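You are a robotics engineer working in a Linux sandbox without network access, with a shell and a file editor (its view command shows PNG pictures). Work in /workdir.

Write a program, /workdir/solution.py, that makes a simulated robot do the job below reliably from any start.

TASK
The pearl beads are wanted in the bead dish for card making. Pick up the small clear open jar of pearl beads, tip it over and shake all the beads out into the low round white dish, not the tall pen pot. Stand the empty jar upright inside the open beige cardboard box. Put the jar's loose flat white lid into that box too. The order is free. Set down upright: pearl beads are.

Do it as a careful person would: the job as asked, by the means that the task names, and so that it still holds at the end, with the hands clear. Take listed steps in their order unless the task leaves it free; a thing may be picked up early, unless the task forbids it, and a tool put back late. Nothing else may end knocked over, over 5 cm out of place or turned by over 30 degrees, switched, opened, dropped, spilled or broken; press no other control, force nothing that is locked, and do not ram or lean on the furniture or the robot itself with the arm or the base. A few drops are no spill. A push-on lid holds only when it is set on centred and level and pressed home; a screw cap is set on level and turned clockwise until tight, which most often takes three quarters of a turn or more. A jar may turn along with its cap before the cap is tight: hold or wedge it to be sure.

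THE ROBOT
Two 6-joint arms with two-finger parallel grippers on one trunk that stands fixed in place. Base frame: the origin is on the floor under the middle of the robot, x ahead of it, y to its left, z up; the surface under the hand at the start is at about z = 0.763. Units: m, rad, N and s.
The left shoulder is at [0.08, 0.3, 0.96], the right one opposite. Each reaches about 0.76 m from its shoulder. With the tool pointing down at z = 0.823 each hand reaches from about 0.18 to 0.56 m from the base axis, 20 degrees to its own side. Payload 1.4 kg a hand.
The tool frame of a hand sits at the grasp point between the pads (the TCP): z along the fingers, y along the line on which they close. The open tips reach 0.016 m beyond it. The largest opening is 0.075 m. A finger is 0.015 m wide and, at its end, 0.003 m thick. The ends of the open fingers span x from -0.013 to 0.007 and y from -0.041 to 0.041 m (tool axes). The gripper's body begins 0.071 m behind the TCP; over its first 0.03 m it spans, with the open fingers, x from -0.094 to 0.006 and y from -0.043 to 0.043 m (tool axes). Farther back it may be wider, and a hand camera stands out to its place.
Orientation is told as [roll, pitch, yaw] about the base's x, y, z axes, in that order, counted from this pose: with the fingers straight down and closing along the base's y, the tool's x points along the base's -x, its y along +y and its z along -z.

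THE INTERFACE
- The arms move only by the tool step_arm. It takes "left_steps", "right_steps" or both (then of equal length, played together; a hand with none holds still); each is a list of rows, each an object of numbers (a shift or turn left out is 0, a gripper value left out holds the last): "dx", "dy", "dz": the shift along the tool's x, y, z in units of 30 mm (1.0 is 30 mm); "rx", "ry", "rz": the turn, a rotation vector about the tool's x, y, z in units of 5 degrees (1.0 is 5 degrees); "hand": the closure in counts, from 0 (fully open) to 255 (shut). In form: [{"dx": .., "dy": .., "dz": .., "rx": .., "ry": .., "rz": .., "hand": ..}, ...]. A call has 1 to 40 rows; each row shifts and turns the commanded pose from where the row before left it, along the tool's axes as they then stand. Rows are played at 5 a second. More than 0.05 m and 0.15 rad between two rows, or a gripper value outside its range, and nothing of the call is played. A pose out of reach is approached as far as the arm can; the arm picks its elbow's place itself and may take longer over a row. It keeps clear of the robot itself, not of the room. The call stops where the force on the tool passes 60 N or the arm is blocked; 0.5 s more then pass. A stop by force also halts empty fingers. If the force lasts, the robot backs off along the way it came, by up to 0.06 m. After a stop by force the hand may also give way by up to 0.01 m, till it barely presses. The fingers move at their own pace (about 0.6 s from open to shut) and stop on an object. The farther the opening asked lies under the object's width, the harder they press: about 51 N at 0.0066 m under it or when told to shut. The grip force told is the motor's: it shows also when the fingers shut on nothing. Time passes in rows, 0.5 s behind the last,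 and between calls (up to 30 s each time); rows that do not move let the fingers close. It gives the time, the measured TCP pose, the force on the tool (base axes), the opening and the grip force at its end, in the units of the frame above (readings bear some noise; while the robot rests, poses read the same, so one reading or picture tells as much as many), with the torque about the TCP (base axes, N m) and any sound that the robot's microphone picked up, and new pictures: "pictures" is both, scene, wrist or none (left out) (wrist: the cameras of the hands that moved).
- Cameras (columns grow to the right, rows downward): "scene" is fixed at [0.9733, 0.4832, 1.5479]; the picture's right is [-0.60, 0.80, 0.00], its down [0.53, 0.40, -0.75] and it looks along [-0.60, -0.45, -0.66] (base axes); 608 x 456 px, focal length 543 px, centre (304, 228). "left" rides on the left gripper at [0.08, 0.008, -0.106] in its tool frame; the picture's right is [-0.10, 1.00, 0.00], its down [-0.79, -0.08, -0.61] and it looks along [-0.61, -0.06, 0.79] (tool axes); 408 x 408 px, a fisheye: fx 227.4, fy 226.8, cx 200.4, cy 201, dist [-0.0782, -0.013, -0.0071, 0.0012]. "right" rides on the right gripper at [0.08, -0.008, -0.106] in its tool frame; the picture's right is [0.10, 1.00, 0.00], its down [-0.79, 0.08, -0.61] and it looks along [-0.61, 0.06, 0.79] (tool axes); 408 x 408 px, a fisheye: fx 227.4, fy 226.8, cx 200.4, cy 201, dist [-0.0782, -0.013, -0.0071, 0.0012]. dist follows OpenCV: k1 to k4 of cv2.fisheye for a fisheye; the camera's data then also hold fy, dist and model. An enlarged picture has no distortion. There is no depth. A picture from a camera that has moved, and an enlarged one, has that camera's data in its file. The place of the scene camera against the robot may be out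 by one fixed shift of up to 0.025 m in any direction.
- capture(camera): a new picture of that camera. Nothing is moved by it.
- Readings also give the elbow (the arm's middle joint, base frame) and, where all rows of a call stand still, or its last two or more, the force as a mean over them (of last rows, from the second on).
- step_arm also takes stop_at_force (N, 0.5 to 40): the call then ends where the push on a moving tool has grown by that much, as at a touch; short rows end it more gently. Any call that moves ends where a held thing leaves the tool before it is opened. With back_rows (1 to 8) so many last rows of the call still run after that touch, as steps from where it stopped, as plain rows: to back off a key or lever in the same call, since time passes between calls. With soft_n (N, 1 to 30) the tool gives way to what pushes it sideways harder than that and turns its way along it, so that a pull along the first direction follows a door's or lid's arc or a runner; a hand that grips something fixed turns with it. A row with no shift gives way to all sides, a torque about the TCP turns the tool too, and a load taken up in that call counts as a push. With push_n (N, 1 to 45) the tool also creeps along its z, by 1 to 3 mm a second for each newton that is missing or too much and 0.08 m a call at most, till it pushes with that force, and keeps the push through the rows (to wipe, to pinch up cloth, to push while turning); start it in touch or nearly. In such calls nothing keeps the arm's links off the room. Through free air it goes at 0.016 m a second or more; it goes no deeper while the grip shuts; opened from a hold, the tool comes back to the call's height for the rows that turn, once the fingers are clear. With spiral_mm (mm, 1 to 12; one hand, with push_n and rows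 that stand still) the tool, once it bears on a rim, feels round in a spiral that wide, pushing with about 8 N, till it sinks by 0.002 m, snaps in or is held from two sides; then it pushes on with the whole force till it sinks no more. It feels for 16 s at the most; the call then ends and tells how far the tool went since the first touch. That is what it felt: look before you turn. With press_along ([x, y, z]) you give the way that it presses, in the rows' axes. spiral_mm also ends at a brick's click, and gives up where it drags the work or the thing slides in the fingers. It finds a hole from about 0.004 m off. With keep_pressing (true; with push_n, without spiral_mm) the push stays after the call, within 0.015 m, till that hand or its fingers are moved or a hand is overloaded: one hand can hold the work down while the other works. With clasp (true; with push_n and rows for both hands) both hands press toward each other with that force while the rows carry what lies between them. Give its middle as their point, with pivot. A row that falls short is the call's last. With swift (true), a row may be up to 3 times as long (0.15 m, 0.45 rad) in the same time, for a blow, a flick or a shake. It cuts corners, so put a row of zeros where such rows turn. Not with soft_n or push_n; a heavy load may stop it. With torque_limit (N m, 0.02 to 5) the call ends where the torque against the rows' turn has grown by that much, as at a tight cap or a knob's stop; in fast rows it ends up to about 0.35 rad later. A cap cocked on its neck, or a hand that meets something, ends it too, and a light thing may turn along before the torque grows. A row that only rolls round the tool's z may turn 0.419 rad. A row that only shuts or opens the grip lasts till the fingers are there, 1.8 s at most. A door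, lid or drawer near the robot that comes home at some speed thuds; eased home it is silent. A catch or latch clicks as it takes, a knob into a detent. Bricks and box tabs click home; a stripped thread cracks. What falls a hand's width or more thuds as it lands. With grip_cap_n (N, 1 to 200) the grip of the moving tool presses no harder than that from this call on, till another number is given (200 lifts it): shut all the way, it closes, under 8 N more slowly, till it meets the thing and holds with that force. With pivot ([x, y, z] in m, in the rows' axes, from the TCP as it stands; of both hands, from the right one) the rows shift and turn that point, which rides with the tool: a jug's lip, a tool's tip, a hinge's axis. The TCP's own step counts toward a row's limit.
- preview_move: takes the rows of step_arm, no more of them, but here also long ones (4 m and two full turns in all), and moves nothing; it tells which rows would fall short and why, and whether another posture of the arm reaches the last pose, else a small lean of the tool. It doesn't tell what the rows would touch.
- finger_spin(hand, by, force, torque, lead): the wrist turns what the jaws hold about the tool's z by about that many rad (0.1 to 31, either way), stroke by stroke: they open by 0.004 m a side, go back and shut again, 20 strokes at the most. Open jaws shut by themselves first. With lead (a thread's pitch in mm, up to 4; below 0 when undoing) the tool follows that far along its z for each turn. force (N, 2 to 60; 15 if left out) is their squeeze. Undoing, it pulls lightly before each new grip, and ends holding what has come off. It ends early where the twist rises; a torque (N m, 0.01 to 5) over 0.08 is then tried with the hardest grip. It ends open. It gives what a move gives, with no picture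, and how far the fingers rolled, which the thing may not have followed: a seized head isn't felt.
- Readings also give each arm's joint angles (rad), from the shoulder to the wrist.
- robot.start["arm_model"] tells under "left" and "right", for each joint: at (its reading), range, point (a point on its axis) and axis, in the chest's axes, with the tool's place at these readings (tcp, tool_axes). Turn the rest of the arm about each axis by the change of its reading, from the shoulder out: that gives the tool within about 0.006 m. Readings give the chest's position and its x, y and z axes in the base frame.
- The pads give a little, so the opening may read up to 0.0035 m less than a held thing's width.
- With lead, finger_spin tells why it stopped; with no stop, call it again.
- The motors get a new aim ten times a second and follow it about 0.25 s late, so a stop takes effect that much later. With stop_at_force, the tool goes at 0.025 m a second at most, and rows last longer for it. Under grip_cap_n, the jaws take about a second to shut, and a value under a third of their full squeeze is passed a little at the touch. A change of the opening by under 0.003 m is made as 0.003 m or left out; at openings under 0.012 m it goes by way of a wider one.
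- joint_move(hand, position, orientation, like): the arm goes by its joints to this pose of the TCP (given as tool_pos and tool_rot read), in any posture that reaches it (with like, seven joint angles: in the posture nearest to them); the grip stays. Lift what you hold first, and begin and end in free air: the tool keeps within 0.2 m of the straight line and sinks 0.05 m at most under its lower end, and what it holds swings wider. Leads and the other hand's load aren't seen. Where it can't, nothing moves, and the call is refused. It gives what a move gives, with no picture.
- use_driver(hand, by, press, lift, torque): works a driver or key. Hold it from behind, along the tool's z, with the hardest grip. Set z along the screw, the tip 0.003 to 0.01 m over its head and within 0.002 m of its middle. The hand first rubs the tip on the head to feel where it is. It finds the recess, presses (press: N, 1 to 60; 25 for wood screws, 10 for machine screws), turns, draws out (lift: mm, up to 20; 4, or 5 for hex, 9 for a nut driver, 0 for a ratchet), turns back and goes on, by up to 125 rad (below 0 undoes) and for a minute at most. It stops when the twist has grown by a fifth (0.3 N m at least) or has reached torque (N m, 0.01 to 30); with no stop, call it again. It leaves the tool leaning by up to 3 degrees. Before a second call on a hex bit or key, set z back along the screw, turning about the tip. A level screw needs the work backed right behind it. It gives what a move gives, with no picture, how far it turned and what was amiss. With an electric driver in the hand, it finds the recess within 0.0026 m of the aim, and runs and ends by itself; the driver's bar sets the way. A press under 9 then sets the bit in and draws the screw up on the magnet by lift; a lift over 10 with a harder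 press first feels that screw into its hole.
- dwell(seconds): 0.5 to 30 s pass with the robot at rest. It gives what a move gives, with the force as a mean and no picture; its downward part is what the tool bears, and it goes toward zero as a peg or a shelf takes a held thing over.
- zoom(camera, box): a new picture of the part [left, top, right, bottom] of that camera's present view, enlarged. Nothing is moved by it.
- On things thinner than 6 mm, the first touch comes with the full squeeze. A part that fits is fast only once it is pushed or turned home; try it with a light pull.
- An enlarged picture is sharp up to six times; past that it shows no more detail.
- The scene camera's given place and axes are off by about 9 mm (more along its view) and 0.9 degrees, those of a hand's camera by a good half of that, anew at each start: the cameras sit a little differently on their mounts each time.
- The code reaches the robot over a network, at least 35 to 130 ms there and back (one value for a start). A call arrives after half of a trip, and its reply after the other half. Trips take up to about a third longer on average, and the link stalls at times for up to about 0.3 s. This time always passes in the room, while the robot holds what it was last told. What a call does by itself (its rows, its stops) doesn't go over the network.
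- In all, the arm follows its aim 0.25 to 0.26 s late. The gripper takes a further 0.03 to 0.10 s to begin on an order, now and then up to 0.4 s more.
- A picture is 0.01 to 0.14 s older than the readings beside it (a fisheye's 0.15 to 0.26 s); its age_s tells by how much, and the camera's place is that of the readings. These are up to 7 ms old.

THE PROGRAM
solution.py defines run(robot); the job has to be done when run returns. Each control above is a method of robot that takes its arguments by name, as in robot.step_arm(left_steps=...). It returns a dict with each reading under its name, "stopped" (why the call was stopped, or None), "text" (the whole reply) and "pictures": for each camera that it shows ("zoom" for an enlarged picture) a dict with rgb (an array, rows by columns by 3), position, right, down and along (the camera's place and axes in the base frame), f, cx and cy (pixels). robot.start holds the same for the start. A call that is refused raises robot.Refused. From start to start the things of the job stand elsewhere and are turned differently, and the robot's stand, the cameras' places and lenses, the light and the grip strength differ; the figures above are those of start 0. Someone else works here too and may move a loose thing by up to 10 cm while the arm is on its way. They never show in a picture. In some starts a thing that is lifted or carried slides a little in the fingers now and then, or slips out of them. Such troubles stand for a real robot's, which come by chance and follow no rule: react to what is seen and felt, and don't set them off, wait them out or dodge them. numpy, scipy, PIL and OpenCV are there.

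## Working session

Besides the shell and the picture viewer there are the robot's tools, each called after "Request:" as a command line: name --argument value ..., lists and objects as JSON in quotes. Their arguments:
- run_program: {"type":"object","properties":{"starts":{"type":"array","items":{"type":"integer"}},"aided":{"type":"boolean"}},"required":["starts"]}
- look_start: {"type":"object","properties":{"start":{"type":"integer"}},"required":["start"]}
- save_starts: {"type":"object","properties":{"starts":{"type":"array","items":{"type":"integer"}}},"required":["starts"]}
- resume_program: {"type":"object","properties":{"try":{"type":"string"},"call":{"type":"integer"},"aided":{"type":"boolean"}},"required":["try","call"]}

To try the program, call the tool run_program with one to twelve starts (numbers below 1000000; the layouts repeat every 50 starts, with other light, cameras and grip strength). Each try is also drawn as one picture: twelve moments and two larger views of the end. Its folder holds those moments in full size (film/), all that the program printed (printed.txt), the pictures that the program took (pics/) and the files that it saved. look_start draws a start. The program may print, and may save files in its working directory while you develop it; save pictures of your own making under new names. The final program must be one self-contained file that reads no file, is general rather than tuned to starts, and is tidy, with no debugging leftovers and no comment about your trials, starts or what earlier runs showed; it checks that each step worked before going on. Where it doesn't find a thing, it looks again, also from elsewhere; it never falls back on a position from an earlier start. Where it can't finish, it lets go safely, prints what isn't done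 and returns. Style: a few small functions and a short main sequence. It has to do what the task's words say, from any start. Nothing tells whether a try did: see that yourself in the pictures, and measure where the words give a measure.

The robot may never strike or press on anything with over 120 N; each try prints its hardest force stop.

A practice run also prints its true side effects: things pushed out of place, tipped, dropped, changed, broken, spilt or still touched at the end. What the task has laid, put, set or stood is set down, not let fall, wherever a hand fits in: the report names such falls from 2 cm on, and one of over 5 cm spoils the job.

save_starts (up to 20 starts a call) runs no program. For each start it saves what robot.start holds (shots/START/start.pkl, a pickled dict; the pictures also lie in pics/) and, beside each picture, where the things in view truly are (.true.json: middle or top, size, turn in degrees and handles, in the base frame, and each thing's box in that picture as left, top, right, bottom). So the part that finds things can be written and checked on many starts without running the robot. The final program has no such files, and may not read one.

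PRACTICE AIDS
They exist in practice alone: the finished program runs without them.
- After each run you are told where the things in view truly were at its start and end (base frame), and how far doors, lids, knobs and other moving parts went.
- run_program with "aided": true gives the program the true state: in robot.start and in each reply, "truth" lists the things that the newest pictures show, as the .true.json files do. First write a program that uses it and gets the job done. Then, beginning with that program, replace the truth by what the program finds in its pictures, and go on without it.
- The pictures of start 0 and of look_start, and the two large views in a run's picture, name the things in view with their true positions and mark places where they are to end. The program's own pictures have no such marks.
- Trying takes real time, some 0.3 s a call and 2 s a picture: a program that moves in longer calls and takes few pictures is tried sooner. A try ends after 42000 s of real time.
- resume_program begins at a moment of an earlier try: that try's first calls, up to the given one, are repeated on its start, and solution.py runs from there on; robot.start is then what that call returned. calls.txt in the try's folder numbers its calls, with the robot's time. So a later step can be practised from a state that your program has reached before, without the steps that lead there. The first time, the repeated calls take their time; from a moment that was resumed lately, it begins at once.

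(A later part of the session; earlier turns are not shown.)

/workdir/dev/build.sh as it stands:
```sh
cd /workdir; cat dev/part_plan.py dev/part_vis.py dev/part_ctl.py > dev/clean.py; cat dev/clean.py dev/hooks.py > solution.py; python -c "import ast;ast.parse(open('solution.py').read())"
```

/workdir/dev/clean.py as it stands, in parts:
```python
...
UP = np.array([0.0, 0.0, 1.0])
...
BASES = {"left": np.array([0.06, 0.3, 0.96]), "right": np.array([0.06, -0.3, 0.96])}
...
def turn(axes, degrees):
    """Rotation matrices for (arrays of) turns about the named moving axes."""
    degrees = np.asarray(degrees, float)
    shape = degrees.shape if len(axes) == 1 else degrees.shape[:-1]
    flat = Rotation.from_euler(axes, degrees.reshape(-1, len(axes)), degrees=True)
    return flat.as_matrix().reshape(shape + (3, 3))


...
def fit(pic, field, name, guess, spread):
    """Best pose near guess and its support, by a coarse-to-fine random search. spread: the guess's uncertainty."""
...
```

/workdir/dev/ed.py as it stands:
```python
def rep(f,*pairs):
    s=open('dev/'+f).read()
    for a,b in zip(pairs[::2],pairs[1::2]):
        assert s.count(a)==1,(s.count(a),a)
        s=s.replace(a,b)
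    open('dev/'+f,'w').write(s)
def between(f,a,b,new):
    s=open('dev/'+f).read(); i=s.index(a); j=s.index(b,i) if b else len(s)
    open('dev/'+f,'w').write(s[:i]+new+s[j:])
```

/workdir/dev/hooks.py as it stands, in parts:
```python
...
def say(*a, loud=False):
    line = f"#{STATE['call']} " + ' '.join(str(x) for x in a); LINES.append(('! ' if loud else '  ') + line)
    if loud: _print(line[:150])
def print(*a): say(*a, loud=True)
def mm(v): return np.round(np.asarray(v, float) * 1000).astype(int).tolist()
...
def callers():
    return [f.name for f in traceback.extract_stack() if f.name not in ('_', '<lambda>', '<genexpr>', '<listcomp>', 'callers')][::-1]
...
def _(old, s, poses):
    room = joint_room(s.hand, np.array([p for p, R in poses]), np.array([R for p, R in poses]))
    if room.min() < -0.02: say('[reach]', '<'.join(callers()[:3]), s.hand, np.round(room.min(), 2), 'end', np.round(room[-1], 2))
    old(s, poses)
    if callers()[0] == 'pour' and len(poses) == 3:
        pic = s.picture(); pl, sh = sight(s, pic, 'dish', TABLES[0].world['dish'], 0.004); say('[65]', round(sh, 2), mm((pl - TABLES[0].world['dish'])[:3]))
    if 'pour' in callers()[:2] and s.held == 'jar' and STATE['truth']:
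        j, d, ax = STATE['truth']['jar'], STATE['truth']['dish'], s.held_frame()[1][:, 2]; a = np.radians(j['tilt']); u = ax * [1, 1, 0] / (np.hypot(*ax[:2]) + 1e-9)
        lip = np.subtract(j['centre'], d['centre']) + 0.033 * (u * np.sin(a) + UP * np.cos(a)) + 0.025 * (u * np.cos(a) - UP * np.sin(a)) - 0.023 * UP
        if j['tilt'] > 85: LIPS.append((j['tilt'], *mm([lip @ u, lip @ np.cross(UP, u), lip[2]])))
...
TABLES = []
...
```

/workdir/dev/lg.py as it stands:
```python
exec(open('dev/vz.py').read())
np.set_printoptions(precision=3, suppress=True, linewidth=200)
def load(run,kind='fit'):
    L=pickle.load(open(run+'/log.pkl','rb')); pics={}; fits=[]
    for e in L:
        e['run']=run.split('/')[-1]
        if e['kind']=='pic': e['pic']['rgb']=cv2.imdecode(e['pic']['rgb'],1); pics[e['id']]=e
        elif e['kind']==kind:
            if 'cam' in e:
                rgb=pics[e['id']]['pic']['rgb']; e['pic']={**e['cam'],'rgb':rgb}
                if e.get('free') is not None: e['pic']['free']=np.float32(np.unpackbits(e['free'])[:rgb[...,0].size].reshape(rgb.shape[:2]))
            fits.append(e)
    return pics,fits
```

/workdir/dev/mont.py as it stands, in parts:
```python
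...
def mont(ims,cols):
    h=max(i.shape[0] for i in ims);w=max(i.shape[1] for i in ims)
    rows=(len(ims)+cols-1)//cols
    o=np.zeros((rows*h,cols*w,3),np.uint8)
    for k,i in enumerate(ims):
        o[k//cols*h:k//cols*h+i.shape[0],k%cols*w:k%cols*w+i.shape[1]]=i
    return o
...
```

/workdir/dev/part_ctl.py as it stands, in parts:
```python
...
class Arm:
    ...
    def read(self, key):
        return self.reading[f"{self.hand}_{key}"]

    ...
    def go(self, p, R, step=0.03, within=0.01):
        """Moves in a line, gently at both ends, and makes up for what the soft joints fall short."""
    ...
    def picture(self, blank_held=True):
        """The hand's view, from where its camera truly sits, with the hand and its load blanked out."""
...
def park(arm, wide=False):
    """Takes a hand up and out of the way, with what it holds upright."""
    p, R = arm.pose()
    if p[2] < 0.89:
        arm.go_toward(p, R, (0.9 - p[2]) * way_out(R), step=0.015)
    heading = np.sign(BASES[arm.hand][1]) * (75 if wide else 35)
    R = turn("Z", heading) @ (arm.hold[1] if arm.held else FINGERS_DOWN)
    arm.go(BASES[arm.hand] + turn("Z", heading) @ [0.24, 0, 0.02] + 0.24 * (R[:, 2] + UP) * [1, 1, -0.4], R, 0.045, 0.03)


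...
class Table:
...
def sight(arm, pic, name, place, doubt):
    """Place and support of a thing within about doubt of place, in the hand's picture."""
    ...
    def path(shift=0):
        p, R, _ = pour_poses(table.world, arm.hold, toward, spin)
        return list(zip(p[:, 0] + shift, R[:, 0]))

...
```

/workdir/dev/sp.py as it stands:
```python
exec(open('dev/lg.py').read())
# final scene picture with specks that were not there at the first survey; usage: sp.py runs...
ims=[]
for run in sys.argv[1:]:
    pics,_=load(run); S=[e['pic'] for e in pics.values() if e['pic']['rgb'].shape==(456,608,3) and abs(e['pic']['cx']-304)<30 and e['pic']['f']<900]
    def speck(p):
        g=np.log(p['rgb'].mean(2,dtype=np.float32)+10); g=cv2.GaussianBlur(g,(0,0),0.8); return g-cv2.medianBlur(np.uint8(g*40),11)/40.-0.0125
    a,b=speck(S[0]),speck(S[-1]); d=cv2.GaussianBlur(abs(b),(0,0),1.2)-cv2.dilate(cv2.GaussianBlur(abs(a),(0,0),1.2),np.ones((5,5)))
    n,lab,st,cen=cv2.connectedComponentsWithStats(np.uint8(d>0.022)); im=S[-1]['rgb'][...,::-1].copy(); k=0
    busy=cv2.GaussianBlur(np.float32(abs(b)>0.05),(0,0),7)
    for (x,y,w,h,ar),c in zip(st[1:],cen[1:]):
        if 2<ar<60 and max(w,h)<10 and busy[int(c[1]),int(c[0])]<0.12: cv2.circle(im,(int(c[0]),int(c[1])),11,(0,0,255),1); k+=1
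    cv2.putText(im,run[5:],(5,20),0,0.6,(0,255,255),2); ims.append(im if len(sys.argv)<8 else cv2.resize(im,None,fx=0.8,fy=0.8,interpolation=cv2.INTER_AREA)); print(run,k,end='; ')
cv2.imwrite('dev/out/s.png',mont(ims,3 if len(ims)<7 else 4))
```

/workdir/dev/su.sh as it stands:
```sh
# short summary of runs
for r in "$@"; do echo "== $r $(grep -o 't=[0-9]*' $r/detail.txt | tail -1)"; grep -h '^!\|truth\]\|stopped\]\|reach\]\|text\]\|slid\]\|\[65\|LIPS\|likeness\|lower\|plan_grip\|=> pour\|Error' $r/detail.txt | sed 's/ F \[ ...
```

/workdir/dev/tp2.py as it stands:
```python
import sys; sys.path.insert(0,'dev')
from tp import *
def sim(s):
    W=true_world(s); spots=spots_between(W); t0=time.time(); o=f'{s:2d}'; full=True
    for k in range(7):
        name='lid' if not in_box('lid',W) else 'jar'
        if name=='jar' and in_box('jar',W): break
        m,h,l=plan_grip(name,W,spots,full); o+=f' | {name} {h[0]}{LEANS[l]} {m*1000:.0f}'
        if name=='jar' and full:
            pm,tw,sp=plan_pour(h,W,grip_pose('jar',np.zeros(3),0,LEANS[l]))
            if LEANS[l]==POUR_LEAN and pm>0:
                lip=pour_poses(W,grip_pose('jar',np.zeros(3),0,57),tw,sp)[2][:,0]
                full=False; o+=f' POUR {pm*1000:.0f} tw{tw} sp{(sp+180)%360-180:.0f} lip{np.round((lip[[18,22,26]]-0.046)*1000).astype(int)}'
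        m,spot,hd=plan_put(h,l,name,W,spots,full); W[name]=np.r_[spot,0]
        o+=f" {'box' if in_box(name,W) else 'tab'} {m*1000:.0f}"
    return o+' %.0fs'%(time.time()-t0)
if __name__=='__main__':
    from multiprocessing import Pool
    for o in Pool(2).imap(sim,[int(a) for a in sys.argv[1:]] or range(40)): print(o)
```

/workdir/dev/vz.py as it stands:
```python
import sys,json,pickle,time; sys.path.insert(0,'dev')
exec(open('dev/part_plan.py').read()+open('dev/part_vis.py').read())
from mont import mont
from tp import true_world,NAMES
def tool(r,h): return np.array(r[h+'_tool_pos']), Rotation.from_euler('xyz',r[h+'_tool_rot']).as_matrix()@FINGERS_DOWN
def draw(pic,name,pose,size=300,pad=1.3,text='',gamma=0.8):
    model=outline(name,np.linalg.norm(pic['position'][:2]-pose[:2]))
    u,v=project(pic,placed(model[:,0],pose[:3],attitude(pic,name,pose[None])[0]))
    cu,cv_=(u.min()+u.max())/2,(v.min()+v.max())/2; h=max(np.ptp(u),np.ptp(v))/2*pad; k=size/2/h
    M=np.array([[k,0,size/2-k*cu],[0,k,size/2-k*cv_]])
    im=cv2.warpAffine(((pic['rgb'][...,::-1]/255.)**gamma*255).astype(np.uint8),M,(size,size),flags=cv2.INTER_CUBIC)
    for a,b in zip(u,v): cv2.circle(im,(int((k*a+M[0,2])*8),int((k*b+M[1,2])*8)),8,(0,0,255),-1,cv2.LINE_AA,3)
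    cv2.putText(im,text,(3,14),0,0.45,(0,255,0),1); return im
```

```bash
cd /workdir && wc -l dev/part_*.py dev/clean.py; grep -n "^def \|^class " dev/part_ctl.py | awk '{print $2}' | cut -d'(' -f1 | sort | uniq -d; grep -h "POUR" runs/012*/detail.txt; sed -i 's/LEANS\[l\]==POUR_LEAN/LEANS[l]>55/; s/np.zeros(3),0,57)/np.zeros(3),0,LEANS[l])/' dev/tp2.py; time python dev/tp2.py | cut -c1-200
```

```text
  485 dev/part_ctl.py
  253 dev/part_plan.py
  194 dev/part_vis.py
  932 dev/clean.py
 1864 total
  #64 POUR left 0 (np.float64(0.01741255950707916), np.int64(276), np.float64(-338.1828833808779))
  #62 POUR left 0 (np.float64(0.013477738097985142), np.int64(264), np.float64(-321.7015713520291))
 0 | lid r33 20 box 21 | jar l57 16 POUR 20 tw96 sp-14 lip[17 16 31] box 11 3s
 1 | lid r40 16 box 16 | jar l57 16 POUR 19 tw264 sp22 lip[19 20 34] tab 16 | jar r26 15 box 16 4s
 2 | lid l26 19 box 19 | jar l57 16 POUR 19 tw276 sp23 lip[19 21 34] box 13 4s
 3 | lid r26 18 box 18 | jar l57 16 POUR 20 tw96 sp-15 lip[17 17 31] box 13 3s
 4 | lid r26 19 box 19 | jar l57 16 POUR 19 tw252 sp22 lip[18 20 34] box 11 3s
 5 | lid r46 16 box 16 | jar l57 16 POUR 20 tw276 sp16 lip[18 17 31] tab 16 | jar r33 15 box 16 4s
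 6 | lid r33 12 box 13 | jar l57 16 POUR 20 tw252 sp13 lip[17 16 30] tab 13 | jar r40 12 box 13 3s
 7 | lid r33 19 box 20 | jar l57 16 POUR 20 tw60 sp-13 lip[17 16 30] tab 18 | jar r0 19 box 19 5s
 8 | lid r33 19 box 20 | jar l57 16 POUR 19 tw264 sp14 lip[17 16 31] tab 18 | jar r18 18 box 18 4s
 9 | lid r46 11 box 11 | jar l57 16 POUR 19 tw276 sp24 lip[19 21 34] tab 16 | jar r33 15 box 16 3s
10 | lid r33 19 box 19 | jar l57 16 POUR 20 tw264 sp17 lip[18 18 32] box 10 3s
11 | lid r46 15 box 16 | jar l57 16 POUR 19 tw96 sp-24 lip[19 22 34] tab 16 | jar r33 15 box 16 3s
12 | lid r33 20 box 20 | jar l57 16 POUR 19 tw252 sp24 lip[19 21 34] tab 18 | jar r10 18 box 18 5s
13 | lid r26 15 box 16 | jar l57 16 POUR 19 tw252 sp24 lip[19 22 34] tab 16 | jar r18 15 box 15 3s
14 | lid r33 18 box 18 | jar l57 16 POUR 20 tw84 sp-16 lip[18 17 31] box 12 2s
15 | lid r26 19 box 19 | jar l57 16 POUR 20 tw84 sp-14 lip[17 16 30] box 14 3s
16 | lid r40 15 box 16 | jar l57 16 POUR 20 tw84 sp-14 lip[17 16 31] box 10 2s
17 | lid r26 18 box 19 | jar l57 16 POUR 20 tw252 sp17 lip[18 18 32] tab 18 | jar r18 18 box 18 5s
18 | lid r26 18 box 19 | jar l57 16 POUR 20 tw84 sp-13 lip[17 16 30] tab 18 | jar r10 18 box 18 4s
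19 | lid r33 21 box 21 | jar l57 16 POUR 20 tw84 sp-16 lip[18 17 32] box 13 3s
20 | lid r33 19 box 20 | jar r57 16 POUR 18 tw336 sp28 lip[21 24 36] box 13 3s
21 | lid r46 15 box 16 | jar l57 16 POUR 19 tw72 sp-24 lip[19 21 34] tab 16 | jar r26 15 box 16 6s
22 | lid r40 16 box 16 | jar l57 16 POUR 20 tw276 sp15 lip[18 17 31] tab 16 | jar r33 15 box 16 4s
23 | lid r33 16 box 16 | jar l57 16 POUR 19 tw84 sp-22 lip[19 20 34] tab 16 | jar r33 15 box 16 3s
24 | lid r33 8 box 9 | jar l57 16 POUR 20 tw96 sp-15 lip[18 17 31] tab 10 | jar r52 8 box 9 4s
25 | lid r26 17 box 18 | jar l57 16 POUR 20 tw72 sp-14 lip[17 16 31] tab 17 | jar r26 16 box 17 3s
26 | lid r33 6 box 7 | jar l57 16 POUR 20 tw276 sp18 lip[18 18 32] tab 8 | jar r57 7 box 8 4s
27 | lid r26 18 box 19 | jar r57 6 tab 18 | jar l57 16 POUR 20 tw264 sp14 lip[17 16 31] tab 18 | jar r18 18 box 18 7s
28 | lid r33 17 box 18 | jar l57 16 POUR 20 tw96 sp-17 lip[18 18 32] box 14 2s
29 | lid r33 17 box 18 | jar l57 16 POUR 20 tw84 sp-16 lip[18 17 31] tab 18 | jar r26 18 box 18 4s
30 | lid r33 18 box 18 | jar l57 15 POUR 16 tw72 sp-36 lip[23 29 50] tab 18 | jar r26 18 box 18 3s
31 | lid r26 19 box 20 | jar l57 16 POUR 20 tw252 sp17 lip[18 18 32] box 10 3s
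32 | lid r46 5 box 6 | jar l57 8 POUR 9 tw72 sp-34 lip[23 28 49] tab 8 | jar r33 7 box 8 4s
33 | lid r33 19 box 20 | jar l57 12 POUR 20 tw264 sp17 lip[18 17 32] box 12 3s
34 | lid r33 19 box 20 | jar r57 16 POUR 19 tw300 sp20 lip[18 19 33] box 14 2s
35 | lid r40 17 box 18 | jar l57 16 POUR 20 tw84 sp-14 lip[17 16 30] box 9 2s
36 | lid r26 19 box 20 | jar l62 3 POUR 21 tw264 sp17 lip[18 15 26] box 5 5s
37 | lid r33 7 box 8 | jar l57 16 POUR 20 tw84 sp-17 lip[18 17 32] tab 8 | jar r57 7 box 8 6s
38 | lid r26 18 box 18 | jar l57 16 POUR 18 tw264 sp28 lip[21 24 36] tab 18 | jar r26 18 box 18 4s
39 | lid r33 20 box 20 | jar r52 17 tab 18 | jar l57 16 POUR 18 tw72 sp-28 lip[21 24 36] tab 18 | jar r0 20 box 20 8s
real	1m16.982s
user	2m13.360s
sys	0m11.592s
```

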